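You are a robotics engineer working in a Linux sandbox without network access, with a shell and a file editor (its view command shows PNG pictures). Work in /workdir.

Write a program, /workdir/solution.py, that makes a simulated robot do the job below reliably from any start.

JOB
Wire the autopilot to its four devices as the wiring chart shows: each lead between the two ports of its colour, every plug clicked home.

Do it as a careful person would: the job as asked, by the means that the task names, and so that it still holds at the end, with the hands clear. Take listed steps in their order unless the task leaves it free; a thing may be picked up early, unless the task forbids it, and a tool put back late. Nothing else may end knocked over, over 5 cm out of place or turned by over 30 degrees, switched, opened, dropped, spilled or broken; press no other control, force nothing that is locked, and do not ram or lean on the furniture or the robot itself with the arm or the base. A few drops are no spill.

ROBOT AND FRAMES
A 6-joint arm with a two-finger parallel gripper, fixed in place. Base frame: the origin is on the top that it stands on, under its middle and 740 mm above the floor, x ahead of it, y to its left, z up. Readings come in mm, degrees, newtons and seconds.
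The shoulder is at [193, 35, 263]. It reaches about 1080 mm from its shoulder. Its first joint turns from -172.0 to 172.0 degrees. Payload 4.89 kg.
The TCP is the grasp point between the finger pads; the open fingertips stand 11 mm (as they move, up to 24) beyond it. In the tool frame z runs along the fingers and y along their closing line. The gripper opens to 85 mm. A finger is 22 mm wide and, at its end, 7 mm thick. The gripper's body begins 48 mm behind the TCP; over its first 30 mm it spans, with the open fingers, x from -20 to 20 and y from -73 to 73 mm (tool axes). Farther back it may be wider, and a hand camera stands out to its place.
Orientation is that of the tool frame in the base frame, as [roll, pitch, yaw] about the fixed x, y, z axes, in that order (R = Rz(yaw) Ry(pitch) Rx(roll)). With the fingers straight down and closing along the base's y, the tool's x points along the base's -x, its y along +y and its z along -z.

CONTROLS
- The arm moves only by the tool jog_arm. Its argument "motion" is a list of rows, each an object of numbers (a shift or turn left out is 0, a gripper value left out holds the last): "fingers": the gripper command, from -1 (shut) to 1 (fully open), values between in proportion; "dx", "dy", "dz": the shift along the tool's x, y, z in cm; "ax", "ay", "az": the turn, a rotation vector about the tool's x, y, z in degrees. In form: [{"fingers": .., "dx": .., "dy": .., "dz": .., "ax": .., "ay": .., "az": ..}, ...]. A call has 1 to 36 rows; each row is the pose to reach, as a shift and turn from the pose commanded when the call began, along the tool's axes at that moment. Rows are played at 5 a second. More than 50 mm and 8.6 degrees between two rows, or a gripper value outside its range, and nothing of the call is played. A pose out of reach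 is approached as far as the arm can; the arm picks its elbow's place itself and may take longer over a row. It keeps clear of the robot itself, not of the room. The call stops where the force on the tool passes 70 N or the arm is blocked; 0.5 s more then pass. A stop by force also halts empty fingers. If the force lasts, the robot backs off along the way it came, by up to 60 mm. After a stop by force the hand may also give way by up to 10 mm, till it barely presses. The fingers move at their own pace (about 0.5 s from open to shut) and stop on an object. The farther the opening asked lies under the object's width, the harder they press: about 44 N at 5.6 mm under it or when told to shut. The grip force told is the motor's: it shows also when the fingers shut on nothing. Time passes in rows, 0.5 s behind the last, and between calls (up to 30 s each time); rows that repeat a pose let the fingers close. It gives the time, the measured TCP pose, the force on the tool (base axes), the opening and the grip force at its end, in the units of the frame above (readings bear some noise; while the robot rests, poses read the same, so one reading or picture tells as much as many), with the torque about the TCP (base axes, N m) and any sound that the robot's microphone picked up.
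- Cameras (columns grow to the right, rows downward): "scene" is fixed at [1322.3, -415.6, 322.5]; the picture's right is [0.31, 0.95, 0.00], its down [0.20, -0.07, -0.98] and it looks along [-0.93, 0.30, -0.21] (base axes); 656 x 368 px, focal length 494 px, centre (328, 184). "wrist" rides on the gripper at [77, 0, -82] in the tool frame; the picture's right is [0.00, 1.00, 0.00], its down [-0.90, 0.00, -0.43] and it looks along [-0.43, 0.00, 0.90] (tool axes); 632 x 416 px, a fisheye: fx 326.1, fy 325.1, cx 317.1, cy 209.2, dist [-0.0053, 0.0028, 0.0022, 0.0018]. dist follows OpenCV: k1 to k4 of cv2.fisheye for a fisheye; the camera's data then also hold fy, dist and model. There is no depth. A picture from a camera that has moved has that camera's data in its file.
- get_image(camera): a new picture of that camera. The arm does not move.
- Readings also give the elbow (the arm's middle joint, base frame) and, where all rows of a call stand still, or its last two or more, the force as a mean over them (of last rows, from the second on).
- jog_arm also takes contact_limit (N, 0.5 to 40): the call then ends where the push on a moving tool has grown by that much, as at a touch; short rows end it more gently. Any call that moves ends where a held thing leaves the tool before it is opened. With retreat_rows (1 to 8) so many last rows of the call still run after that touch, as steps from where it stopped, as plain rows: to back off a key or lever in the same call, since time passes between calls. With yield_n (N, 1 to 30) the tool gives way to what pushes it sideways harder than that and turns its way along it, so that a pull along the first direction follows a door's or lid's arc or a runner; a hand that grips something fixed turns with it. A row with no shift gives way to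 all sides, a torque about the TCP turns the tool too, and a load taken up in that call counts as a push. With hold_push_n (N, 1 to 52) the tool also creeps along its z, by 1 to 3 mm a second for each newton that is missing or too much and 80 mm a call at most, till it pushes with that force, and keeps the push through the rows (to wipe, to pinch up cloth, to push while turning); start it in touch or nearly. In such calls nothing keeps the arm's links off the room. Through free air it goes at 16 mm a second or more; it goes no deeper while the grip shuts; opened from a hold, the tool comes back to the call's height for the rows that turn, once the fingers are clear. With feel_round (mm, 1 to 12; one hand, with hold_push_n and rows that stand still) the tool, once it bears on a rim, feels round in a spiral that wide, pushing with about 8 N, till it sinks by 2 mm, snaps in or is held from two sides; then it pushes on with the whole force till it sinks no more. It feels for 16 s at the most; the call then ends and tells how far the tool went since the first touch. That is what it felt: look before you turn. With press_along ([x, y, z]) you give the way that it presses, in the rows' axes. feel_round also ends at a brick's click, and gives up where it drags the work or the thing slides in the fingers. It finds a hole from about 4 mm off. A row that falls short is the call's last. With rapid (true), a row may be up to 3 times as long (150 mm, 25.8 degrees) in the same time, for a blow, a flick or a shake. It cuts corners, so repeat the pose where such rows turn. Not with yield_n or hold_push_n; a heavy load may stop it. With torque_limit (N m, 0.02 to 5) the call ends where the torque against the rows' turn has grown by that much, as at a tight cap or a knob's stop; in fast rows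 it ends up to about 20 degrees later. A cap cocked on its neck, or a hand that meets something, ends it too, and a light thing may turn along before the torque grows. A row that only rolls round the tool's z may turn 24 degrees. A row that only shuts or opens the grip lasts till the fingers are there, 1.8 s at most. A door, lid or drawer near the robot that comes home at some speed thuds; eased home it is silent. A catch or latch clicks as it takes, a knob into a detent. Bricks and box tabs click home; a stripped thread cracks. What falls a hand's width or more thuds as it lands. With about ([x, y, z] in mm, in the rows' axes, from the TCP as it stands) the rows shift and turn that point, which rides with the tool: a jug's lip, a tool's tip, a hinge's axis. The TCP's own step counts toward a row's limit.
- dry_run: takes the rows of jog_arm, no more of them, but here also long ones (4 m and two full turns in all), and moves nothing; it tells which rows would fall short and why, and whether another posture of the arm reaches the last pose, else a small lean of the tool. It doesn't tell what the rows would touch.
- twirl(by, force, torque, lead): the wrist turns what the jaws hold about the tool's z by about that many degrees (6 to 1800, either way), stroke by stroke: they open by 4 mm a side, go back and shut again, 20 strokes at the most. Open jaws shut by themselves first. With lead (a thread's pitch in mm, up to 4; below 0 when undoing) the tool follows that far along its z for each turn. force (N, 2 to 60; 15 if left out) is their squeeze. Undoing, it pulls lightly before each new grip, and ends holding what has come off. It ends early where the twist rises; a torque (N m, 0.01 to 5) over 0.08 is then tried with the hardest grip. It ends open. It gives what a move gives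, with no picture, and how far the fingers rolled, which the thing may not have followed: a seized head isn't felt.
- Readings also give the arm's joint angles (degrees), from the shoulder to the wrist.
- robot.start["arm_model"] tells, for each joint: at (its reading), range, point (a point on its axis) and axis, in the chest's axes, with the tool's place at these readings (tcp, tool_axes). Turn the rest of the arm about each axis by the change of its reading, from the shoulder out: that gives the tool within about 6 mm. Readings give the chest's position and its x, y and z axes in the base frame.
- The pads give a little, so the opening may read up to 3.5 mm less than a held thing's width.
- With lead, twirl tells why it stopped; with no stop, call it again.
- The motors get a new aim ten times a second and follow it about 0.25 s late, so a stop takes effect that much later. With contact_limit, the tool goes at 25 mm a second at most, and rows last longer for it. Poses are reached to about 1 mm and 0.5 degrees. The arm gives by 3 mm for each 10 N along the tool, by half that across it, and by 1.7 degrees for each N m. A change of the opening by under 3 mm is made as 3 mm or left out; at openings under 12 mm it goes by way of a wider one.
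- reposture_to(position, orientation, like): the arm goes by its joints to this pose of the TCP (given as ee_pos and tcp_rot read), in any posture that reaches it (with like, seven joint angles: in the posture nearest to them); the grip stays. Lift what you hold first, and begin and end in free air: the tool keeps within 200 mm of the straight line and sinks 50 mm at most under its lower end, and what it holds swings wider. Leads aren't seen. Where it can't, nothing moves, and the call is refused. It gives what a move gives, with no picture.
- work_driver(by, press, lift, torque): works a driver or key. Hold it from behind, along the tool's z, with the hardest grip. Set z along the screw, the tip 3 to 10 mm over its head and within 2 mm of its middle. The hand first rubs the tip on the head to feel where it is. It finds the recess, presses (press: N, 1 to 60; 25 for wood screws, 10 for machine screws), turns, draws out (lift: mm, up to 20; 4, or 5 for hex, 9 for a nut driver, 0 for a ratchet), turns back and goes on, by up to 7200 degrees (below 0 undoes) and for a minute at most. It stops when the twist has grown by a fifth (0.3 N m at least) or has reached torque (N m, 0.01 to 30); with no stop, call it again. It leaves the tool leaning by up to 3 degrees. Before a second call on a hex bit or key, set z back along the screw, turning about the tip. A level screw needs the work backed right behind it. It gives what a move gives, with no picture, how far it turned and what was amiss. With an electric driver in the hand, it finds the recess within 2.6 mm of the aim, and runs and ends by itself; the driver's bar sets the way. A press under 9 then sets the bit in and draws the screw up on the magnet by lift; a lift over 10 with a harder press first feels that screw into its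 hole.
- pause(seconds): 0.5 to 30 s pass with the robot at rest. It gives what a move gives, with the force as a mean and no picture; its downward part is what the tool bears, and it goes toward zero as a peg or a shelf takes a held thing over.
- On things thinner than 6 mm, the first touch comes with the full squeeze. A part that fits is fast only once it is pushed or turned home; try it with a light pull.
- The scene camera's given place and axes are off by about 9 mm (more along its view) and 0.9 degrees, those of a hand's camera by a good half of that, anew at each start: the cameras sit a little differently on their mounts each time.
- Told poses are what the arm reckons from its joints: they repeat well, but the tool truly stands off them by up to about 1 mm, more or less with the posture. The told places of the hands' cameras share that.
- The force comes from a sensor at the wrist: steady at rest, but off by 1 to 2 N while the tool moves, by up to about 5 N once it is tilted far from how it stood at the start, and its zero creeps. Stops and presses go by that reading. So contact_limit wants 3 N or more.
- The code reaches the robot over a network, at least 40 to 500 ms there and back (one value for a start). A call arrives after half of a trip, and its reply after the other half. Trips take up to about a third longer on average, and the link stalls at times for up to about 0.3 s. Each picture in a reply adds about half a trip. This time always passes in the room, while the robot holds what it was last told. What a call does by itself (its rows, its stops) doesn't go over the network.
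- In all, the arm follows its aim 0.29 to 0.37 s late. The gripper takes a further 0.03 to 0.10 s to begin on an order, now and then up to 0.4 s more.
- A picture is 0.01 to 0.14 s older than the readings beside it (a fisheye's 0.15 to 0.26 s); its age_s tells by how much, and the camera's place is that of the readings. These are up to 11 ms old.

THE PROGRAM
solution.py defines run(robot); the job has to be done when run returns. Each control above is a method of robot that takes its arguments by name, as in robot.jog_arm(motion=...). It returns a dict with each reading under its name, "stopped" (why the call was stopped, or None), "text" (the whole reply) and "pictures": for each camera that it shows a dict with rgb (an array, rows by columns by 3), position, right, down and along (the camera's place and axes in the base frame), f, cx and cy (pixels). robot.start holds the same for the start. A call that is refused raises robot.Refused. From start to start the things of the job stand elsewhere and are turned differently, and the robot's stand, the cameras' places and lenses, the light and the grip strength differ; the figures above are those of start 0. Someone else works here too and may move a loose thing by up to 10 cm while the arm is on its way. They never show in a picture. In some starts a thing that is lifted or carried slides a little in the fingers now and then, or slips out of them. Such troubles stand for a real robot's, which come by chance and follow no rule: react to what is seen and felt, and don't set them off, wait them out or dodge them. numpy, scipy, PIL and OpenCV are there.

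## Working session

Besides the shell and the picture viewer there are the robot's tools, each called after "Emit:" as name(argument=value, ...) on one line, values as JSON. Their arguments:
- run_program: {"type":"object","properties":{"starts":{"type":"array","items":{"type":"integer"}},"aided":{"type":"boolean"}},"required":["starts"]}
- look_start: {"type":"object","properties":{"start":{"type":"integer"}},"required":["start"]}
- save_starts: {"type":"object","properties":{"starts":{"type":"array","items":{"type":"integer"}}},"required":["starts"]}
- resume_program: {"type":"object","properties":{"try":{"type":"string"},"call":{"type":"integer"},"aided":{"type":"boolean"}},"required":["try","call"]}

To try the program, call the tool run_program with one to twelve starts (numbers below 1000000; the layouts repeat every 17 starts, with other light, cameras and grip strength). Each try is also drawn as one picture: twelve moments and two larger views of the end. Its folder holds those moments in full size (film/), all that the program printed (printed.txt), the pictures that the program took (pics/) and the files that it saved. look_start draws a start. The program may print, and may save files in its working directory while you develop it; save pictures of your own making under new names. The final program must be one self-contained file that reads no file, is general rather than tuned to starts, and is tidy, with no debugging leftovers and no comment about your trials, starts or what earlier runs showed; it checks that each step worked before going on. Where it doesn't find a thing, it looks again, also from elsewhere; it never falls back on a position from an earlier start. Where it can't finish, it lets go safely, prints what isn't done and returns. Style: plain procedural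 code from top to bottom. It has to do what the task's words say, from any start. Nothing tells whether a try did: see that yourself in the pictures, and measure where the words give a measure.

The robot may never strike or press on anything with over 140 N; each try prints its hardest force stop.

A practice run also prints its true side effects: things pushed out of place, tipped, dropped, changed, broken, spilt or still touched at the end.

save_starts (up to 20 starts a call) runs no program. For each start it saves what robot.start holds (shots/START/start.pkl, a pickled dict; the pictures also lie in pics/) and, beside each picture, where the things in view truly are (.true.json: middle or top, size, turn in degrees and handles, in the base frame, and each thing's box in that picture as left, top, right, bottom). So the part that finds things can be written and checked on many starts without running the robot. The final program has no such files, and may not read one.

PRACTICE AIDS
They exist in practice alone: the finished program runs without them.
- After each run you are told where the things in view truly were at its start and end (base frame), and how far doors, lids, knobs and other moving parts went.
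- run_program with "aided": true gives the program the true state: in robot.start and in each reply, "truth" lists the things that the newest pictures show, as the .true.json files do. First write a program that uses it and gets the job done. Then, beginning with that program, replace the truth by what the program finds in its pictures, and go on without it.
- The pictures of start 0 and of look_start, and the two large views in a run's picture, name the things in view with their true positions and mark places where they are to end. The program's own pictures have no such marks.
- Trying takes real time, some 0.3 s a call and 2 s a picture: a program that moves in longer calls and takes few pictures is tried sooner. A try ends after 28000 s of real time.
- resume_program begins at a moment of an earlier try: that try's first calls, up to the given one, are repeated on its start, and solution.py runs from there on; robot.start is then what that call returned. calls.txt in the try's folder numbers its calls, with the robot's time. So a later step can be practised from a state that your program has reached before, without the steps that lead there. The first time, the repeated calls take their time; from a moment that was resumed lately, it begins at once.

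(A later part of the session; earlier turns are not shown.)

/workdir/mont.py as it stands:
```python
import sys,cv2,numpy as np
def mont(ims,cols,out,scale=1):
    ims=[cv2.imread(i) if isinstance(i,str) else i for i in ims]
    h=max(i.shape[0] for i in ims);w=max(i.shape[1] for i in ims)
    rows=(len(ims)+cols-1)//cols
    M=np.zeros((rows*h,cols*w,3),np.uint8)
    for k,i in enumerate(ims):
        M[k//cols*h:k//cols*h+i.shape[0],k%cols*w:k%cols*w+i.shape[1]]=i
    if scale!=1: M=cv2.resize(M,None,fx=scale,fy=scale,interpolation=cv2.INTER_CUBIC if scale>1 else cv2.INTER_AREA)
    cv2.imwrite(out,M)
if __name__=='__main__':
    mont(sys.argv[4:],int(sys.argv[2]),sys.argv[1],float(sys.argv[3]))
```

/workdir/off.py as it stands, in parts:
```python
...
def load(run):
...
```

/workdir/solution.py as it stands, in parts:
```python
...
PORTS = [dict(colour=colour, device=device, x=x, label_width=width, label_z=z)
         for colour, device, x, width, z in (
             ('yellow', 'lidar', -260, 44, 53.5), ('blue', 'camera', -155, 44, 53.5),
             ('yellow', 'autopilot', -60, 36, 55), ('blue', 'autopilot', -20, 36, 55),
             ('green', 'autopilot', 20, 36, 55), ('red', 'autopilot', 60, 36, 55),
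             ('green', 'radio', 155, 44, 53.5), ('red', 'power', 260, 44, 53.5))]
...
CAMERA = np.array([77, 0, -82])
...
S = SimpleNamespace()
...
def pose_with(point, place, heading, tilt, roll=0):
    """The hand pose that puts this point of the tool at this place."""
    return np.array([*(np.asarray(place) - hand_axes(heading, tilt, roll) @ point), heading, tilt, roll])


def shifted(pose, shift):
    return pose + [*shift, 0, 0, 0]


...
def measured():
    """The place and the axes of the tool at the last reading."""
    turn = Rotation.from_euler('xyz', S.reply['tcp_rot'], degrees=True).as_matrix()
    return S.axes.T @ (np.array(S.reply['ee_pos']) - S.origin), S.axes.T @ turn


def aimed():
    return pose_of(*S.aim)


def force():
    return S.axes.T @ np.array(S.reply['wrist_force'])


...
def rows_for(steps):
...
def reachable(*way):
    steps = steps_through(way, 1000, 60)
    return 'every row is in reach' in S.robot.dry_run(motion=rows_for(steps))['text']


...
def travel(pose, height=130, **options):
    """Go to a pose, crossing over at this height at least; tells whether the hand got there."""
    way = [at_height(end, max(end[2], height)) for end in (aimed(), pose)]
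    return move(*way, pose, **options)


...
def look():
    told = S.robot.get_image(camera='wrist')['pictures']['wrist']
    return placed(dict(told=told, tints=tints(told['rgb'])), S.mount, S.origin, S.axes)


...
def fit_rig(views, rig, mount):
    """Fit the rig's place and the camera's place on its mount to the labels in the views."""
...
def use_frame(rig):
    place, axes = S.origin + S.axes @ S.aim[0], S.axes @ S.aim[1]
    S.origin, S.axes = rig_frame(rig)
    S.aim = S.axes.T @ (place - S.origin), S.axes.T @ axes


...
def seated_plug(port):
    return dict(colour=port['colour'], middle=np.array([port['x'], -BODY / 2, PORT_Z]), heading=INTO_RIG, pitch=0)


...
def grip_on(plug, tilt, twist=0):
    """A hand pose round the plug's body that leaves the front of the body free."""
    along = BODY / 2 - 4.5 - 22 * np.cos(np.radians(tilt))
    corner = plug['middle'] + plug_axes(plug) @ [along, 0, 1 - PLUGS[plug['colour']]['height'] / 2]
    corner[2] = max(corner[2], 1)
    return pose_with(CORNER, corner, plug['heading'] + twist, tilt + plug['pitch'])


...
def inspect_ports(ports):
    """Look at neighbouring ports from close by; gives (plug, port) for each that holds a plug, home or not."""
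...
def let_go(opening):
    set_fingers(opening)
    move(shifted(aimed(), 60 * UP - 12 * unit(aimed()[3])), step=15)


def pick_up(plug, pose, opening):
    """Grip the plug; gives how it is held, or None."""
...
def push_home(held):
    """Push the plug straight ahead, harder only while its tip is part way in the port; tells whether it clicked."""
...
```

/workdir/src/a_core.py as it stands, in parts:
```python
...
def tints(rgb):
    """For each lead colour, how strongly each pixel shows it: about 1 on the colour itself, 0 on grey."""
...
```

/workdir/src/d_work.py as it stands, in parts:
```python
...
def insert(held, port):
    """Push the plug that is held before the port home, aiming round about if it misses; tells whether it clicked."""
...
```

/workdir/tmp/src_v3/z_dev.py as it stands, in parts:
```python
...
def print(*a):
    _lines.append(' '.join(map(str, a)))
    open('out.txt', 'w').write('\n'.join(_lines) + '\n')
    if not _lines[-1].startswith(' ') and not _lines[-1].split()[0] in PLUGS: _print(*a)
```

View /workdir/runs/034_start107/film.png

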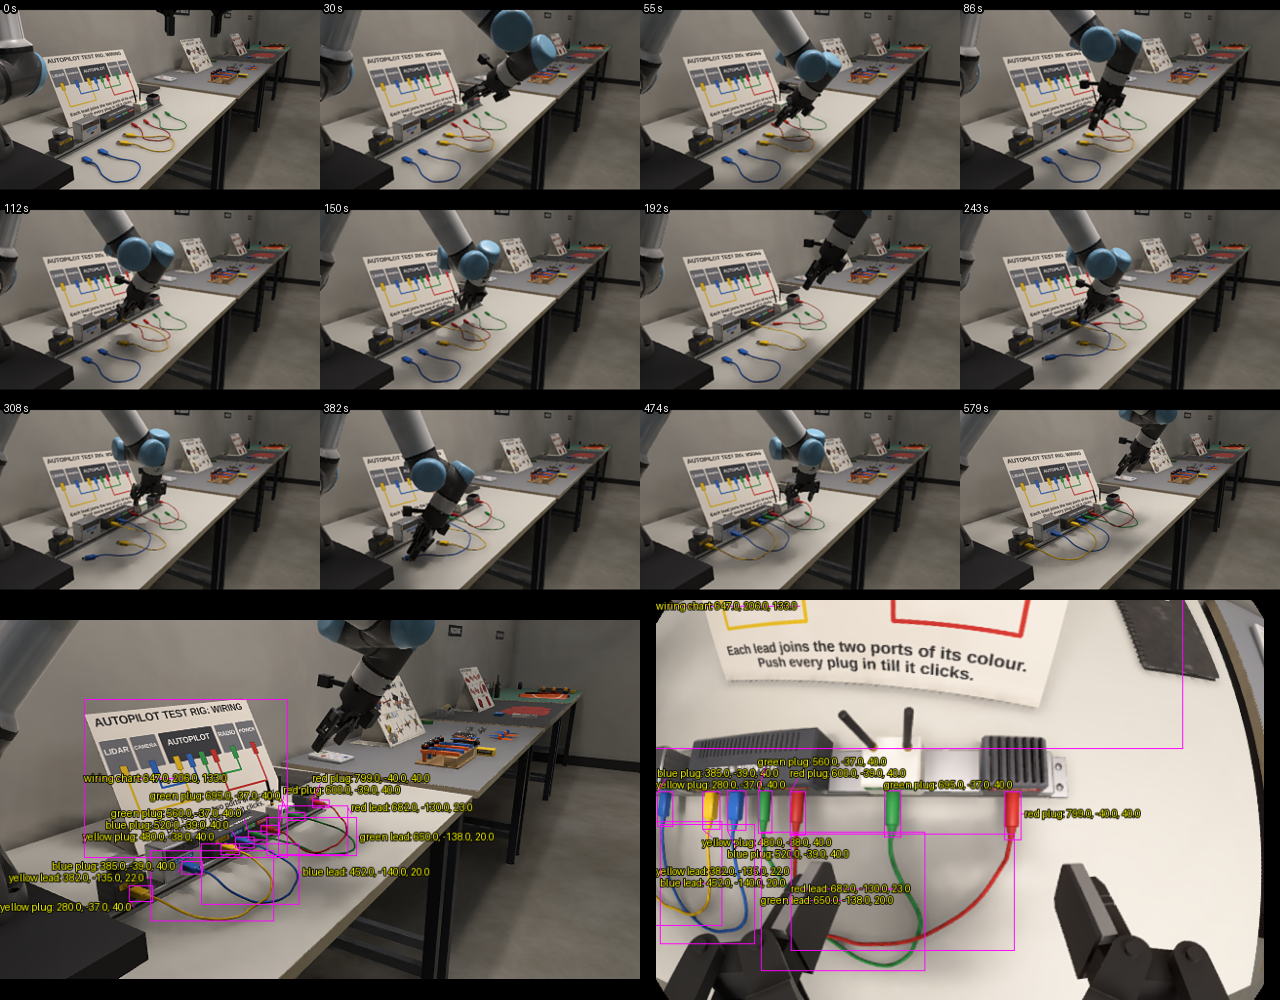

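```bash
cd /workdir; cat > tmp/x_pull.py <<'E'


def run(robot):
    S.robot, S.reply, S.roll = robot, robot.start, -60
    S.seated, S.tried, S.gripped, S.cramped = [], [], [], []
    S.origin, S.axes, S.mount = np.zeros(3), np.eye(3), np.zeros(6)
    S.aim, S.readings = measured(), 1
    rig = np.array([540, -24.5, 0.]); use_frame(rig); views = []
    for x, y, z, heading, tilt in ((0, -190, 190, 90, 65), (-110, -140, 170, 120, 58), (-170, -110, 170, 90, 42),
                                   (-110, -110, 170, 55, 52), (0, -100, 170, 90, 38),
                                   (110, -110, 170, 125, 52), (110, -140, 170, 60, 58), (190, -100, 170, 90, 38)):
        pose = pose_with(CAMERA, [x, y, z], heading, tilt)
        if reachable(pose) and travel(pose, rest=3):
            views.append(look())
            rig, S.mount, c, m = fit_rig(views, rig, S.mount)
            use_frame(rig)
    print(rig.round(1), c, round(m, 2))
    for port in (PORTS[7], PORTS[5]):
        def true():
            t = robot.get_image(camera='wrist')['truth']
            t = [p for p in t if p['name'] == 'red plug' and abs(p['centre'][0] - 540 - port['x']) < 20]
            return [(p['centre'], p['yaw']) for p in t]
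        (plug, _), = inspect_ports([port])
        print('seen', (plug['middle'] - seated_plug(port)['middle']).round(2), round(plug['heading'], 1), true())
        held = pick_up(plug, grip_on(plug, 35), 22)
        base = aimed(); f0 = force(); print('gripped', f0.round(1), true())
        for d in (1, 2, 3, 4, 5, 6, 8):
            S.reply = robot.jog_arm(motion=rows_for([shifted(base, [0, -d, 0])] * 4)); S.aim = shifted(base, [0, -d, 0])[:3], S.aim[1]
            print(d, (force() - f0).round(1), 'heard' in S.reply['text'], true())
        print('push', push_home(held), true())
        let_go(22)
        print('end', true())
E
cat tmp/final_v1.py tmp/x_pull.py > solution.py
```

```text
(no output)
```

Emit:
resume_program(try="034_start107", call=271, aided=true)

```text
start 107: the program crashed; ended at 625 s after 27 calls; force stops 0; side effects: none; picture: runs/035_start107/film.png
truly, at the start (base frame, mm): yellow lead middle [495.0, -211.0, 4.0]; yellow plug middle [431.0, -121.0, 7.0], turned 20.0 degrees; yellow plug middle [488.0, -101.0, 7.0], turned 19.0 degrees; blue lead middle [310.0, -203.0, 3.0]; blue plug middle [292.0, -97.0, 6.0], turned -7.0 degrees; blue plug middle [352.0, -103.0, 6.0], turned -7.0 degrees; green lead middle [675.0, -176.0, 3.0]; green plug middle [708.0, -71.0, 7.0], turned -34.0 degrees; green plug middle [759.0, -104.0, 7.0], turned -33.0 degrees; red lead middle [559.0, -163.0, 3.0]; red plug middle [574.0, -59.0, 7.0], turned -21.0 degrees; red plug middle [629.0, -77.0, 7.0], turned -30.0 degrees
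truly, at the end (base frame, mm): yellow lead middle [382.0, -135.0, 22.0]; yellow plug middle [280.0, -37.0, 40.0], turned 0.0 degrees; yellow plug middle [480.0, -38.0, 40.0], turned 0.0 degrees; blue lead middle [452.0, -140.0, 20.0]; blue plug middle [385.0, -39.0, 40.0], turned 0.0 degrees; blue plug middle [520.0, -39.0, 40.0], turned 0.0 degrees; green lead middle [650.0, -138.0, 20.0]; green plug middle [560.0, -37.0, 40.0], turned 1.0 degrees; green plug middle [695.0, -37.0, 40.0], turned 0.0 degrees; red lead middle [682.0, -130.0, 23.0]; red plug middle [600.0, -39.0, 40.0], turned 0.0 degrees; red plug middle [799.0, -40.0, 40.0], turned -2.0 degrees; wiring chart middle [647.0, 206.0, 133.0], turned -9.0 degrees
[ 5.285e+02 -2.930e+01 -1.000e-01] 2 0.13
Traceback (most recent call last):
  File "solution.py", line 1205, in run
    (plug, _), = inspect_ports([port])
    ^^^^^^^^^^
ValueError: not enough values to unpack (expected 1, got 0)
```

```bash
cd /workdir; cp tmp/final_v1.py solution.py
```

```text
(no output)
```

```bash
cd /workdir; ls runs/034_start107/pics | head -30 | tr '\n' ' '; cat > tmp/cal.py <<'E'
import sys,json; sys.path.insert(0,'/workdir')
from off import *
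run_,x,y,h=sys.argv[1],*map(float,sys.argv[2:5])
views=[]
for f in sorted(glob.glob(f'/workdir/runs/{run_}/pics/*wrist.png'))[2:14]:
    j=json.load(open(f[:-4]+'.json')); 
    told={k:(np.array(v) if isinstance(v,list) else v) for k,v in j.items()}; told['rgb']=cv2.imread(f)[...,::-1].copy()
    views.append(dict(told=told,tints=tints(told['rgb'])))
print(list(told))
rig,mount=np.array([x,y,h]),np.zeros(6)
for _ in range(3):
    rig,mount,c,m=fit_rig(views,rig,mount); print(rig.tolist(),mount.tolist(),c,m)
E
python tmp/cal.py 034_start107 540 -24.5 0
```

```text
000_scene.json 000_scene.png 000_wrist.json 000_wrist.png 005_wrist.json 005_wrist.png 009_wrist.json 009_wrist.png 013_wrist.json 013_wrist.png 017_wrist.json 017_wrist.png 020_wrist.json 020_wrist.png 024_wrist.json 024_wrist.png 027_wrist.json 027_wrist.png 031_wrist.json 031_wrist.png 035_wrist.json 035_wrist.png 038_wrist.json 038_wrist.png 042_wrist.json 042_wrist.png 046_wrist.json 046_wrist.png 049_wrist.json 049_wrist.png ['position', 'right', 'down', 'along', 'f', 'cx', 'cy', 'fy', 'dist', 'model', 'age_s', 'rgb']
[540.100212937339, -23.375509643042804, -0.029076789909613397] [5.036385797824048, -0.585177764828094, 4.699890180417608, -0.13639707836178547, 0.631130522111389, -0.14409095107412817] 48 0.328409242794494
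[540.0020228776674, -23.244747208959584, -0.028105653077241693] [4.914819826392127, -0.8204002567642883, 4.697125550983506, -0.18614803708841332, 0.6408946022618744, -0.1631381490362952] 50 0.3043193824166571
[539.9814295490156, -23.239981667323708, -0.02858018428752511] [4.906571552344278, -0.8283780583890944, 4.712687752243649, -0.18544433421714662, 0.6378799164804504, -0.16226505905991642] 50 0.3000284255760052
```

```bash
cd /workdir; python - <<'E'
t=open('tmp/x_pull.py').read()
a=t.index("    rig = np.array([540"); b=t.index("    for port in (PORTS[7]")
t=t[:a]+"    S.mount = np.array([4.907, -0.828, 4.713, -0.185, 0.638, -0.162]); use_frame([539.98, -23.24, -0.029])\n"+t[b:]
open('tmp/x_pull.py','w').write(t)
E
cat tmp/final_v1.py tmp/x_pull.py > solution.py
```

```text
(no output)
```

Emit:
resume_program(try="034_start107", call=271, aided=true)

```text
start 107: the program ran to its end; ended at 672 s after 60 calls; force stops 0; side effects: none; picture: runs/036_start107/film.png
truly, at the start (base frame, mm): yellow lead middle [495.0, -211.0, 4.0]; yellow plug middle [431.0, -121.0, 7.0], turned 20.0 degrees; yellow plug middle [488.0, -101.0, 7.0], turned 19.0 degrees; blue lead middle [310.0, -203.0, 3.0]; blue plug middle [292.0, -97.0, 6.0], turned -7.0 degrees; blue plug middle [352.0, -103.0, 6.0], turned -7.0 degrees; green lead middle [675.0, -176.0, 3.0]; green plug middle [708.0, -71.0, 7.0], turned -34.0 degrees; green plug middle [759.0, -104.0, 7.0], turned -33.0 degrees; red lead middle [559.0, -163.0, 3.0]; red plug middle [574.0, -59.0, 7.0], turned -21.0 degrees; red plug middle [629.0, -77.0, 7.0], turned -30.0 degrees
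truly, at the end (base frame, mm): yellow lead middle [382.0, -135.0, 22.0]; yellow plug middle [280.0, -37.0, 40.0], turned 0.0 degrees; yellow plug middle [480.0, -38.0, 40.0], turned 0.0 degrees; blue lead middle [452.0, -140.0, 20.0]; blue plug middle [385.0, -39.0, 40.0], turned 0.0 degrees; blue plug middle [520.0, -39.0, 40.0], turned 0.0 degrees; green lead middle [654.0, -135.0, 21.0]; green plug middle [560.0, -37.0, 40.0], turned 1.0 degrees; green plug middle [695.0, -37.0, 40.0], turned 0.0 degrees; red lead middle [688.0, -133.0, 22.0]; red plug middle [600.0, -39.0, 40.0], turned 0.0 degrees; red plug middle [800.0, -39.0, 40.0], turned -1.0 degrees; wiring chart middle [647.0, 206.0, 133.0], turned -9.0 degrees
seen [-0.78 -0.14 -0.01] 87.9 [([799.0, -40.0, 40.0], -2.0)]
gripped [ 1.9 -2.1  1.2] [([800.0, -40.0, 40.0], -1.0)]
1 [0.7 3.5 0. ] False [([800.0, -40.0, 39.0], -1.0)]
2 [0.5 3.5 0.3] False [([800.0, -40.0, 39.0], -1.0)]
3 [1.  6.6 0.4] False [([800.0, -40.0, 39.0], -1.0)]
4 [0.2 8.3 0.7] False [([800.0, -40.0, 39.0], -1.0)]
5 [-1.4  8.7  0.8] False [([800.0, -41.0, 39.0], -1.0)]
6 [ 0.8  8.9 -0.3] False [([799.0, -42.0, 39.0], -2.0)]
8 [-1.  -0.5 -0.3] True [([799.0, -48.0, 39.0], -2.0)]
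push True [([800.0, -39.0, 40.0], -1.0)]
end [([800.0, -39.0, 40.0], -1.0)]
seen [-0.07  0.34 -0.01] 90.0 [([600.0, -39.0, 40.0], 0.0)]
gripped [ 2.2 -1.8  1.2] [([600.0, -39.0, 40.0], 1.0)]
1 [-2.2  2.9  0.6] False [([600.0, -39.0, 40.0], 1.0)]
2 [-1.5  6.7  1.3] False [([600.0, -39.0, 40.0], 1.0)]
3 [-1.6  6.7  1.1] False [([600.0, -39.0, 40.0], 1.0)]
4 [-0.1  8.8  1.5] False [([600.0, -40.0, 40.0], 1.0)]
5 [-0.3  8.8  1.4] False [([600.0, -41.0, 39.0], 1.0)]
6 [-0.5  8.9  1.4] False [([600.0, -42.0, 39.0], 0.0)]
8 [-2.4 -1.1 -0.7] True [([600.0, -48.0, 39.0], 1.0)]
push True [([600.0, -39.0, 40.0], 0.0)]
end [([600.0, -39.0, 40.0], 0.0)]
```

```bash
cd /workdir; cp tmp/final_v1.py solution.py
```

```text
(no output)
```

```bash
cd /workdir; cmp solution.py tmp/final_v1.py && echo same
```

```text
same
```

Emit:
run_program(starts=[114,115,116,117,118,20431,57302,133777,248016,390125,612349,874503])

```text
start 114: the program ran to its end; ended at 568 s after 309 calls; force stops 0; side effects: none; picture: runs/037_start114/film.png
truly, at the start (base frame, mm): yellow lead middle [529.0, -266.0, 3.0]; yellow plug middle [470.0, -173.0, 7.0], turned 17.0 degrees; yellow plug middle [528.0, -156.0, 7.0], turned 17.0 degrees; blue lead middle [319.0, -208.0, 3.0]; blue plug middle [256.0, -120.0, 6.0], turned 19.0 degrees; blue plug middle [313.0, -100.0, 6.0], turned 20.0 degrees; green lead middle [781.0, -229.0, 3.0]; green plug middle [780.0, -118.0, 7.0], turned -15.0 degrees; green plug middle [838.0, -134.0, 7.0], turned -15.0 degrees; red lead middle [630.0, -216.0, 3.0]; red plug middle [615.0, -109.0, 7.0], turned -8.0 degrees; red plug middle [675.0, -117.0, 7.0], turned -8.0 degrees; wiring chart middle [459.0, 248.0, 133.0], turned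 -7.0 degrees
truly, at the end (base frame, mm): yellow lead middle [382.0, -135.0, 22.0]; yellow plug middle [280.0, -38.0, 40.0], turned 0.0 degrees; yellow plug middle [480.0, -37.0, 40.0], turned 0.0 degrees; blue lead middle [452.0, -140.0, 20.0]; blue plug middle [385.0, -39.0, 40.0], turned 0.0 degrees; blue plug middle [520.0, -39.0, 40.0], turned 0.0 degrees; green lead middle [628.0, -140.0, 19.0]; green plug middle [560.0, -37.0, 40.0], turned 0.0 degrees; green plug middle [695.0, -37.0, 40.0], turned 0.0 degrees; red lead middle [699.0, -134.0, 22.0]; red plug middle [600.0, -39.0, 40.0], turned 0.0 degrees; red plug middle [800.0, -39.0, 40.0], turned 0.0 degrees
All eight plugs are home.

start 115: the program ran to its end; ended at 532 s after 311 calls; force stops 0; side effects: none; picture: runs/037_start115/film.png
truly, at the start (base frame, mm): yellow lead middle [517.0, -225.0, 3.0]; yellow plug middle [500.0, -117.0, 7.0], turned -7.0 degrees; yellow plug middle [560.0, -125.0, 7.0], turned -7.0 degrees; blue lead middle [249.0, -249.0, 3.0]; blue plug middle [279.0, -145.0, 6.0], turned -33.0 degrees; blue plug middle [330.0, -178.0, 6.0], turned -33.0 degrees; green lead middle [737.0, -244.0, 4.0]; green plug middle [748.0, -135.0, 6.0], turned -18.0 degrees; green plug middle [803.0, -155.0, 7.0], turned -22.0 degrees; red lead middle [653.0, -227.0, 4.0]; red plug middle [632.0, -116.0, 7.0], turned -2.0 degrees; red plug middle [696.0, -130.0, 7.0], turned -9.0 degrees; wiring chart middle [490.0, 174.0, 133.0], turned 5.0 degrees
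truly, at the end (base frame, mm): yellow lead middle [381.0, -185.0, 22.0]; yellow plug middle [280.0, -87.0, 40.0], turned 0.0 degrees; yellow plug middle [480.0, -88.0, 40.0], turned 0.0 degrees; blue lead middle [452.0, -190.0, 20.0]; blue plug middle [385.0, -90.0, 40.0], turned 0.0 degrees; blue plug middle [520.0, -89.0, 40.0], turned 0.0 degrees; green lead middle [647.0, -185.0, 23.0]; green plug middle [560.0, -87.0, 40.0], turned 0.0 degrees; green plug middle [695.0, -87.0, 40.0], turned 0.0 degrees; red lead middle [690.0, -185.0, 26.0]; red plug middle [600.0, -89.0, 40.0], turned 0.0 degrees; red plug middle [800.0, -89.0, 41.0], turned -1.0 degrees; wiring chart middle [490.0, 174.0, 133.0], turned 5.0 degrees
All eight plugs are home.

start 116: the program ran to its end; ended at 651 s after 289 calls; force stops 0; side effects: none; picture: runs/037_start116/film.png
truly, at the start (base frame, mm): yellow lead middle [522.0, -255.0, 3.0]; yellow plug middle [451.0, -170.0, 7.0], turned 24.0 degrees; yellow plug middle [506.0, -146.0, 7.0], turned 24.0 degrees; blue lead middle [283.0, -263.0, 3.0]; blue plug middle [316.0, -160.0, 6.0], turned -34.0 degrees; blue plug middle [366.0, -194.0, 6.0], turned -34.0 degrees; green lead middle [833.0, -277.0, 3.0]; green plug middle [787.0, -177.0, 7.0], turned 9.0 degrees; green plug middle [846.0, -168.0, 7.0], turned 9.0 degrees; red lead middle [681.0, -205.0, 3.0]; red plug middle [646.0, -102.0, 7.0], turned 3.0 degrees; red plug middle [706.0, -100.0, 7.0], turned 3.0 degrees
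truly, at the end (base frame, mm): yellow lead middle [382.0, -185.0, 22.0]; yellow plug middle [280.0, -88.0, 40.0], turned 0.0 degrees; yellow plug middle [480.0, -87.0, 40.0], turned 0.0 degrees; blue lead middle [452.0, -190.0, 20.0]; blue plug middle [385.0, -89.0, 40.0], turned 0.0 degrees; blue plug middle [520.0, -89.0, 40.0], turned 0.0 degrees; green lead middle [626.0, -190.0, 19.0]; green plug middle [560.0, -87.0, 40.0], turned 0.0 degrees; green plug middle [695.0, -87.0, 40.0], turned 0.0 degrees; red lead middle [701.0, -185.0, 24.0]; red plug middle [600.0, -89.0, 40.0], turned 1.0 degrees; red plug middle [800.0, -89.0, 40.0], turned 0.0 degrees; wiring chart middle [581.0, 219.0, 133.0], turned -1.0 degrees
All eight plugs are home.

start 117: the program ran to its end; ended at 611 s after 291 calls; force stops 0; side effects: none; picture: runs/037_start117/film.png
truly, at the start (base frame, mm): yellow lead middle [507.0, -236.0, 4.0]; yellow plug middle [464.0, -129.0, 7.0], turned 11.0 degrees; yellow plug middle [537.0, -132.0, 7.0], turned 1.0 degrees; blue lead middle [269.0, -326.0, 3.0]; blue plug middle [287.0, -220.0, 6.0], turned -26.0 degrees; blue plug middle [341.0, -246.0, 6.0], turned -26.0 degrees; green lead middle [784.0, -240.0, 3.0]; green plug middle [751.0, -135.0, 7.0], turned 2.0 degrees; green plug middle [811.0, -133.0, 7.0], turned 2.0 degrees; red lead middle [596.0, -215.0, 3.0]; red plug middle [627.0, -111.0, 7.0], turned -33.0 degrees; red plug middle [677.0, -144.0, 7.0], turned -33.0 degrees; wiring chart middle [558.0, 149.0, 133.0], turned -19.0 degrees
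truly, at the end (base frame, mm): yellow lead middle [382.0, -185.0, 22.0]; yellow plug middle [280.0, -87.0, 40.0], turned 0.0 degrees; yellow plug middle [480.0, -87.0, 40.0], turned 0.0 degrees; blue lead middle [451.0, -190.0, 19.0]; blue plug middle [385.0, -89.0, 40.0], turned 0.0 degrees; blue plug middle [520.0, -90.0, 40.0], turned 0.0 degrees; green lead middle [628.0, -190.0, 19.0]; green plug middle [560.0, -87.0, 40.0], turned 0.0 degrees; green plug middle [695.0, -87.0, 40.0], turned 0.0 degrees; red lead middle [699.0, -185.0, 23.0]; red plug middle [600.0, -89.0, 40.0], turned 0.0 degrees; red plug middle [800.0, -89.0, 40.0], turned 0.0 degrees; wiring chart middle [558.0, 149.0, 133.0], turned -19.0 degrees
All eight plugs are home.

start 118: the program ran to its end; ended at 592 s after 292 calls; force stops 0; side effects: none; picture: runs/037_start118/film.png
truly, at the start (base frame, mm): yellow lead middle [398.0, -224.0, 3.0]; yellow plug middle [324.0, -142.0, 7.0], turned 26.0 degrees; yellow plug middle [378.0, -116.0, 7.0], turned 26.0 degrees; blue lead middle [222.0, -212.0, 3.0]; blue plug middle [168.0, -119.0, 6.0], turned 14.0 degrees; blue plug middle [226.0, -104.0, 6.0], turned 14.0 degrees; green lead middle [682.0, -212.0, 3.0]; green plug middle [700.0, -104.0, 7.0], turned -25.0 degrees; green plug middle [755.0, -129.0, 7.0], turned -25.0 degrees; red lead middle [552.0, -243.0, 3.0]; red plug middle [575.0, -137.0, 7.0], turned -28.0 degrees; red plug middle [628.0, -166.0, 7.0], turned -28.0 degrees; wiring chart middle [496.0, 164.0, 133.0], turned 5.0 degrees
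truly, at the end (base frame, mm): yellow lead middle [332.0, -185.0, 22.0]; yellow plug middle [230.0, -87.0, 40.0], turned 0.0 degrees; yellow plug middle [430.0, -87.0, 40.0], turned 0.0 degrees; blue lead middle [402.0, -190.0, 19.0]; blue plug middle [335.0, -89.0, 40.0], turned 0.0 degrees; blue plug middle [470.0, -89.0, 40.0], turned 0.0 degrees; green lead middle [578.0, -190.0, 19.0]; green plug middle [510.0, -87.0, 40.0], turned 0.0 degrees; green plug middle [645.0, -87.0, 40.0], turned 0.0 degrees; red lead middle [649.0, -185.0, 22.0]; red plug middle [550.0, -89.0, 40.0], turned 0.0 degrees; red plug middle [750.0, -89.0, 40.0], turned 0.0 degrees; wiring chart middle [496.0, 164.0, 133.0], turned 5.0 degrees
All eight plugs are home.

start 20431: the program ran to its end; ended at 527 s after 292 calls; force stops 0; side effects: none; picture: runs/037_start20431/film.png
truly, at the start (base frame, mm): yellow lead middle [522.0, -255.0, 3.0]; yellow plug middle [451.0, -170.0, 7.0], turned 24.0 degrees; yellow plug middle [506.0, -146.0, 7.0], turned 24.0 degrees; blue lead middle [283.0, -263.0, 3.0]; blue plug middle [316.0, -160.0, 6.0], turned -34.0 degrees; blue plug middle [366.0, -194.0, 6.0], turned -34.0 degrees; green lead middle [833.0, -277.0, 3.0]; green plug middle [787.0, -177.0, 7.0], turned 9.0 degrees; green plug middle [846.0, -168.0, 7.0], turned 9.0 degrees; red lead middle [681.0, -205.0, 3.0]; red plug middle [646.0, -102.0, 7.0], turned 3.0 degrees; red plug middle [706.0, -100.0, 7.0], turned 3.0 degrees
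truly, at the end (base frame, mm): yellow lead middle [382.0, -185.0, 22.0]; yellow plug middle [280.0, -88.0, 40.0], turned 0.0 degrees; yellow plug middle [480.0, -87.0, 40.0], turned 0.0 degrees; blue lead middle [452.0, -190.0, 19.0]; blue plug middle [385.0, -89.0, 40.0], turned 0.0 degrees; blue plug middle [520.0, -89.0, 40.0], turned 0.0 degrees; green lead middle [626.0, -190.0, 19.0]; green plug middle [560.0, -87.0, 40.0], turned 0.0 degrees; green plug middle [695.0, -87.0, 40.0], turned 0.0 degrees; red lead middle [701.0, -185.0, 23.0]; red plug middle [600.0, -89.0, 40.0], turned 0.0 degrees; red plug middle [800.0, -89.0, 40.0], turned 0.0 degrees; wiring chart middle [581.0, 219.0, 133.0], turned -1.0 degrees
All eight plugs are home.

start 57302: the program ran to its end; ended at 601 s after 309 calls; force stops 0; side effects: none; picture: runs/037_start57302/film.png
truly, at the start (base frame, mm): yellow lead middle [529.0, -266.0, 3.0]; yellow plug middle [470.0, -173.0, 7.0], turned 17.0 degrees; yellow plug middle [528.0, -156.0, 7.0], turned 17.0 degrees; blue lead middle [319.0, -208.0, 3.0]; blue plug middle [256.0, -120.0, 6.0], turned 19.0 degrees; blue plug middle [313.0, -100.0, 6.0], turned 20.0 degrees; green lead middle [781.0, -229.0, 3.0]; green plug middle [780.0, -118.0, 7.0], turned -15.0 degrees; green plug middle [838.0, -134.0, 7.0], turned -15.0 degrees; red lead middle [630.0, -216.0, 3.0]; red plug middle [615.0, -109.0, 7.0], turned -8.0 degrees; red plug middle [675.0, -117.0, 7.0], turned -8.0 degrees; wiring chart middle [459.0, 248.0, 133.0], turned -7.0 degrees
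truly, at the end (base frame, mm): yellow lead middle [382.0, -135.0, 22.0]; yellow plug middle [280.0, -38.0, 40.0], turned 0.0 degrees; yellow plug middle [480.0, -38.0, 40.0], turned 0.0 degrees; blue lead middle [452.0, -140.0, 20.0]; blue plug middle [385.0, -39.0, 40.0], turned 0.0 degrees; blue plug middle [520.0, -39.0, 40.0], turned 0.0 degrees; green lead middle [627.0, -140.0, 20.0]; green plug middle [560.0, -37.0, 40.0], turned 0.0 degrees; green plug middle [695.0, -37.0, 40.0], turned 0.0 degrees; red lead middle [699.0, -134.0, 22.0]; red plug middle [600.0, -39.0, 40.0], turned 0.0 degrees; red plug middle [800.0, -39.0, 40.0], turned 0.0 degrees
All eight plugs are home.

start 133777: the program ran to its end; ended at 528 s after 468 calls; force stops 0; side effects: none; picture: runs/037_start133777/film.png
truly, at the start (base frame, mm): yellow lead middle [339.0, -436.0, 3.0]; yellow plug middle [370.0, -331.0, 7.0], turned -32.0 degrees; yellow plug middle [421.0, -363.0, 7.0], turned -32.0 degrees; blue lead middle [171.0, -263.0, 3.0]; blue plug middle [242.0, -182.0, 6.0], turned -57.0 degrees; blue plug middle [275.0, -232.0, 6.0], turned -57.0 degrees; green lead middle [476.0, -585.0, 4.0]; green plug middle [531.0, -489.0, 7.0], turned -47.0 degrees; green plug middle [573.0, -533.0, 7.0], turned -46.0 degrees; red lead middle [403.0, -560.0, 4.0]; red plug middle [421.0, -454.0, 7.0], turned -26.0 degrees; red plug middle [475.0, -480.0, 7.0], turned -26.0 degrees
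truly, at the end (base frame, mm): yellow lead middle [245.0, -294.0, 22.0]; yellow plug middle [242.0, -154.0, 40.0], turned -45.0 degrees; yellow plug middle [384.0, -295.0, 40.0], turned -45.0 degrees; blue lead middle [291.0, -347.0, 19.0]; blue plug middle [315.0, -230.0, 40.0], turned -45.0 degrees; blue plug middle [411.0, -325.0, 40.0], turned -45.0 degrees; green lead middle [415.0, -471.0, 20.0]; green plug middle [441.0, -352.0, 40.0], turned -45.0 degrees; green plug middle [536.0, -447.0, 40.0], turned -45.0 degrees; red lead middle [468.0, -516.0, 19.0]; red plug middle [467.0, -381.0, 40.0], turned -45.0 degrees; red plug middle [608.0, -523.0, 40.0], turned -47.0 degrees; wiring chart middle [520.0, -105.0, 133.0], turned -43.0 degrees
All eight plugs are home.

start 248016: the program ran to its end; ended at 550 s after 289 calls; force stops 0; side effects: none; picture: runs/037_start248016/film.png
truly, at the start (base frame, mm): yellow lead middle [487.0, -250.0, 3.0]; yellow plug middle [434.0, -156.0, 7.0], turned 13.0 degrees; yellow plug middle [492.0, -138.0, 7.0], turned 12.0 degrees; blue lead middle [299.0, -255.0, 3.0]; blue plug middle [271.0, -151.0, 6.0], turned -1.0 degrees; blue plug middle [331.0, -151.0, 6.0], turned -1.0 degrees; green lead middle [794.0, -242.0, 3.0]; green plug middle [755.0, -139.0, 7.0], turned 5.0 degrees; green plug middle [814.0, -133.0, 7.0], turned 5.0 degrees; red lead middle [558.0, -253.0, 5.0]; red plug middle [546.0, -149.0, 6.0], turned -10.0 degrees; red plug middle [604.0, -153.0, 7.0], turned -8.0 degrees; wiring chart middle [667.0, 202.0, 133.0], turned -6.0 degrees
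truly, at the end (base frame, mm): yellow lead middle [381.0, -135.0, 22.0]; yellow plug middle [280.0, -38.0, 40.0], turned 0.0 degrees; yellow plug middle [480.0, -38.0, 40.0], turned 0.0 degrees; blue lead middle [452.0, -140.0, 19.0]; blue plug middle [385.0, -39.0, 40.0], turned 0.0 degrees; blue plug middle [520.0, -39.0, 40.0], turned 0.0 degrees; green lead middle [651.0, -137.0, 21.0]; green plug middle [560.0, -37.0, 40.0], turned 0.0 degrees; green plug middle [695.0, -37.0, 40.0], turned 0.0 degrees; red lead middle [682.0, -130.0, 26.0]; red plug middle [600.0, -39.0, 40.0], turned 0.0 degrees; red plug middle [800.0, -39.0, 40.0], turned 0.0 degrees; wiring chart middle [667.0, 202.0, 133.0], turned -6.0 degrees
All eight plugs are home.

start 390125: the program ran to its end; ended at 509 s after 271 calls; force stops 0; side effects: none; picture: runs/037_start390125/film.png
truly, at the start (base frame, mm): yellow lead middle [525.0, -206.0, 5.0]; yellow plug middle [490.0, -103.0, 7.0], turned 3.0 degrees; yellow plug middle [547.0, -98.0, 9.0], turned 3.0 degrees; blue lead middle [378.0, -288.0, 2.0]; blue plug middle [293.0, -222.0, 6.0], turned 36.0 degrees; blue plug middle [341.0, -187.0, 6.0], turned 36.0 degrees; green lead middle [711.0, -268.0, 3.0]; green plug middle [740.0, -162.0, 7.0], turned -31.0 degrees; green plug middle [791.0, -193.0, 7.0], turned -31.0 degrees; red lead middle [570.0, -167.0, 3.0]; red plug middle [590.0, -62.0, 7.0], turned -27.0 degrees; red plug middle [644.0, -87.0, 7.0], turned -25.0 degrees; wiring chart middle [538.0, 202.0, 133.0], turned -18.0 degrees
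truly, at the end (base frame, mm): yellow lead middle [382.0, -135.0, 22.0]; yellow plug middle [280.0, -38.0, 40.0], turned 0.0 degrees; yellow plug middle [480.0, -38.0, 40.0], turned 0.0 degrees; blue lead middle [452.0, -140.0, 19.0]; blue plug middle [385.0, -40.0, 40.0], turned 0.0 degrees; blue plug middle [520.0, -39.0, 40.0], turned 0.0 degrees; green lead middle [627.0, -140.0, 20.0]; green plug middle [560.0, -37.0, 40.0], turned 0.0 degrees; green plug middle [695.0, -37.0, 40.0], turned 0.0 degrees; red lead middle [699.0, -134.0, 22.0]; red plug middle [600.0, -39.0, 40.0], turned 0.0 degrees; red plug middle [800.0, -39.0, 40.0], turned -1.0 degrees; wiring chart middle [538.0, 202.0, 133.0], turned -18.0 degrees
All eight plugs are home.

start 612349: the program ran to its end; ended at 510 s after 269 calls; force stops 0; side effects: none; picture: runs/037_start612349/film.png
truly, at the start (base frame, mm): yellow lead middle [525.0, -206.0, 5.0]; yellow plug middle [490.0, -103.0, 7.0], turned 3.0 degrees; yellow plug middle [547.0, -98.0, 9.0], turned 3.0 degrees; blue lead middle [378.0, -288.0, 2.0]; blue plug middle [293.0, -222.0, 6.0], turned 36.0 degrees; blue plug middle [341.0, -187.0, 6.0], turned 36.0 degrees; green lead middle [711.0, -268.0, 3.0]; green plug middle [740.0, -162.0, 7.0], turned -31.0 degrees; green plug middle [791.0, -193.0, 7.0], turned -31.0 degrees; red lead middle [570.0, -167.0, 3.0]; red plug middle [590.0, -62.0, 7.0], turned -27.0 degrees; red plug middle [644.0, -87.0, 7.0], turned -25.0 degrees
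truly, at the end (base frame, mm): yellow lead middle [381.0, -135.0, 22.0]; yellow plug middle [280.0, -37.0, 40.0], turned 0.0 degrees; yellow plug middle [480.0, -38.0, 40.0], turned 0.0 degrees; blue lead middle [452.0, -140.0, 19.0]; blue plug middle [385.0, -39.0, 40.0], turned 0.0 degrees; blue plug middle [520.0, -39.0, 40.0], turned 0.0 degrees; green lead middle [628.0, -140.0, 19.0]; green plug middle [560.0, -37.0, 40.0], turned 0.0 degrees; green plug middle [695.0, -37.0, 40.0], turned 0.0 degrees; red lead middle [700.0, -135.0, 23.0]; red plug middle [600.0, -39.0, 40.0], turned 0.0 degrees; red plug middle [800.0, -39.0, 40.0], turned 0.0 degrees; wiring chart middle [538.0, 202.0, 133.0], turned -18.0 degrees
All eight plugs are home.

start 874503: the program ran to its end; ended at 571 s after 293 calls; force stops 0; side effects: none; picture: runs/037_start874503/film.png
truly, at the start (base frame, mm): yellow lead middle [379.0, -212.0, 3.0]; yellow plug middle [416.0, -109.0, 7.0], turned -36.0 degrees; yellow plug middle [464.0, -144.0, 7.0], turned -36.0 degrees; blue lead middle [246.0, -245.0, 3.0]; blue plug middle [241.0, -137.0, 6.0], turned -14.0 degrees; blue plug middle [299.0, -151.0, 6.0], turned -14.0 degrees; green lead middle [718.0, -162.0, 3.0]; green plug middle [711.0, -48.0, 7.0], turned -18.0 degrees; green plug middle [768.0, -67.0, 7.0], turned -18.0 degrees; red lead middle [631.0, -232.0, 3.0]; red plug middle [604.0, -127.0, 7.0], turned -2.0 degrees; red plug middle [664.0, -129.0, 7.0], turned -2.0 degrees; wiring chart middle [612.0, 225.0, 133.0], turned 9.0 degrees
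truly, at the end (base frame, mm): yellow lead middle [382.0, -135.0, 23.0]; yellow plug middle [280.0, -38.0, 41.0], turned 0.0 degrees; yellow plug middle [480.0, -38.0, 40.0], turned 0.0 degrees; blue lead middle [452.0, -140.0, 19.0]; blue plug middle [385.0, -39.0, 40.0], turned 0.0 degrees; blue plug middle [520.0, -39.0, 40.0], turned 0.0 degrees; green lead middle [637.0, -140.0, 20.0]; green plug middle [560.0, -37.0, 40.0], turned 0.0 degrees; green plug middle [695.0, -37.0, 40.0], turned 0.0 degrees; red lead middle [699.0, -135.0, 23.0]; red plug middle [600.0, -39.0, 40.0], turned 0.0 degrees; red plug middle [800.0, -39.0, 40.0], turned 0.0 degrees; wiring chart middle [612.0, 225.0, 133.0], turned 9.0 degrees
All eight plugs are home.
```

```bash
cd /workdir; cmp solution.py runs/037_start874503/solution.py && echo "solution.py is the tested file"; grep -n "open(\|pickle\|truth\|import " solution.py; grep -n "#" solution.py | grep -v -- '-----'; python - <<'E'
import cv2,glob,numpy as np
fs=sorted(glob.glob('/workdir/runs/037_start*/film.png'))
ims=[]
for f in fs:
    im=cv2.imread(sorted(glob.glob(f[:-4]+'/*.png'))[-1]); im=cv2.resize(im,(400,225)); cv2.putText(im,f.split('start')[1].split('/')[0],(5,20),0,.6,(255,0,255),2); ims.append(im)
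cv2.imwrite('/workdir/tmp/a.png',np.vstack([np.hstack(ims[i:i+4]) for i in (0,4,8)]))
E
```

```text
solution.py is the tested file
9:from types import SimpleNamespace
11:import cv2
12:import numpy as np
13:from scipy.optimize import least_squares
14:from scipy.spatial.transform import Rotation
16:# Plug bodies in mm; every body is BODY long, with a boot behind it and a metal tip before it.
26:# Ports from left to right: colour, device, place on the rail, width and height of the label's middle.
37:# Points of the tool: the camera, and the corner of the fingertips that is lowest when the hand tilts.
41:INTO_RIG = 90  # the heading of a plug that points into a port
42:FIXED = 1e-3  # the leeway of what a fit may not change
45:# What is known so far: the last reply, the frame in use, the camera's mount, the seated ports and the grips tried.
383:        # Only what lies on the table is at the same place in two views; the chart's drawings are not.
```

View /workdir/tmp/a.png

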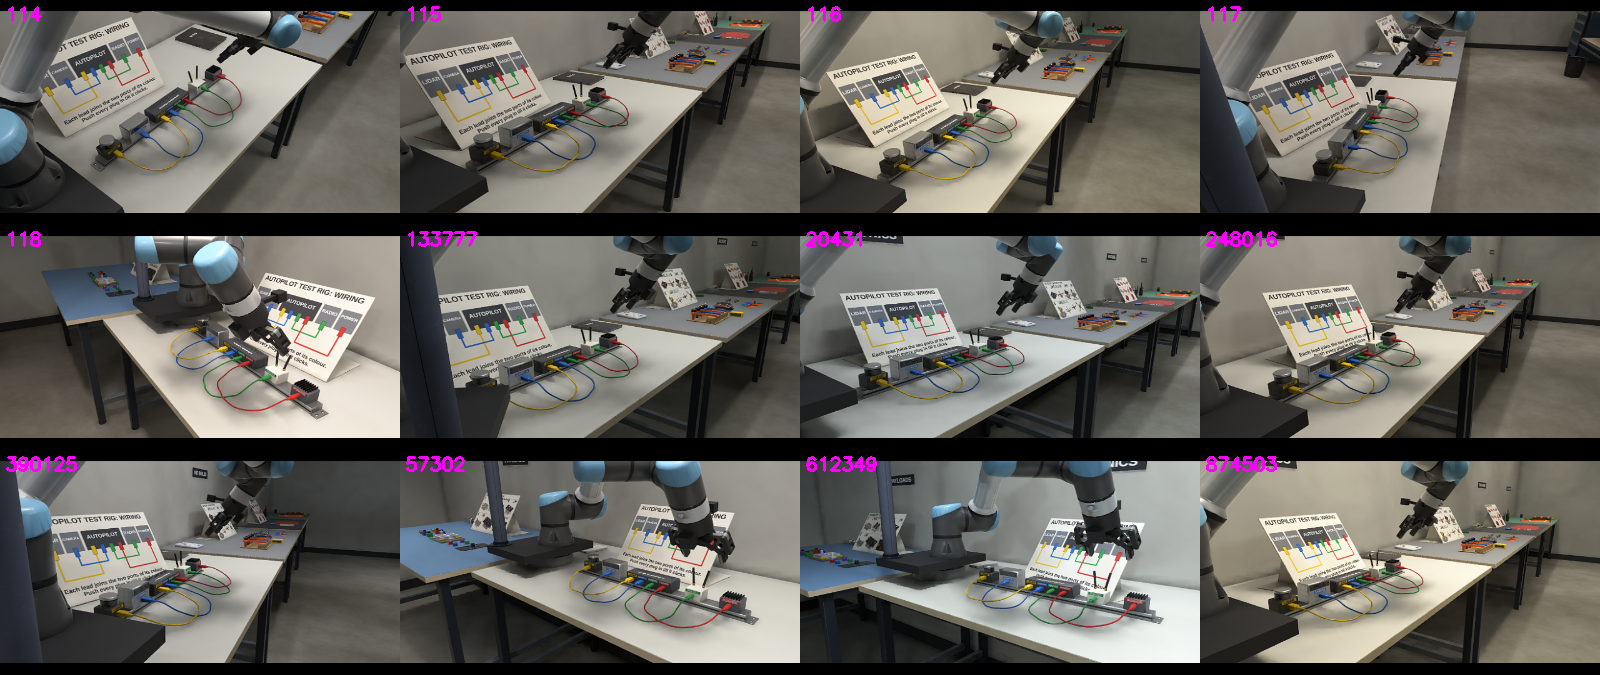

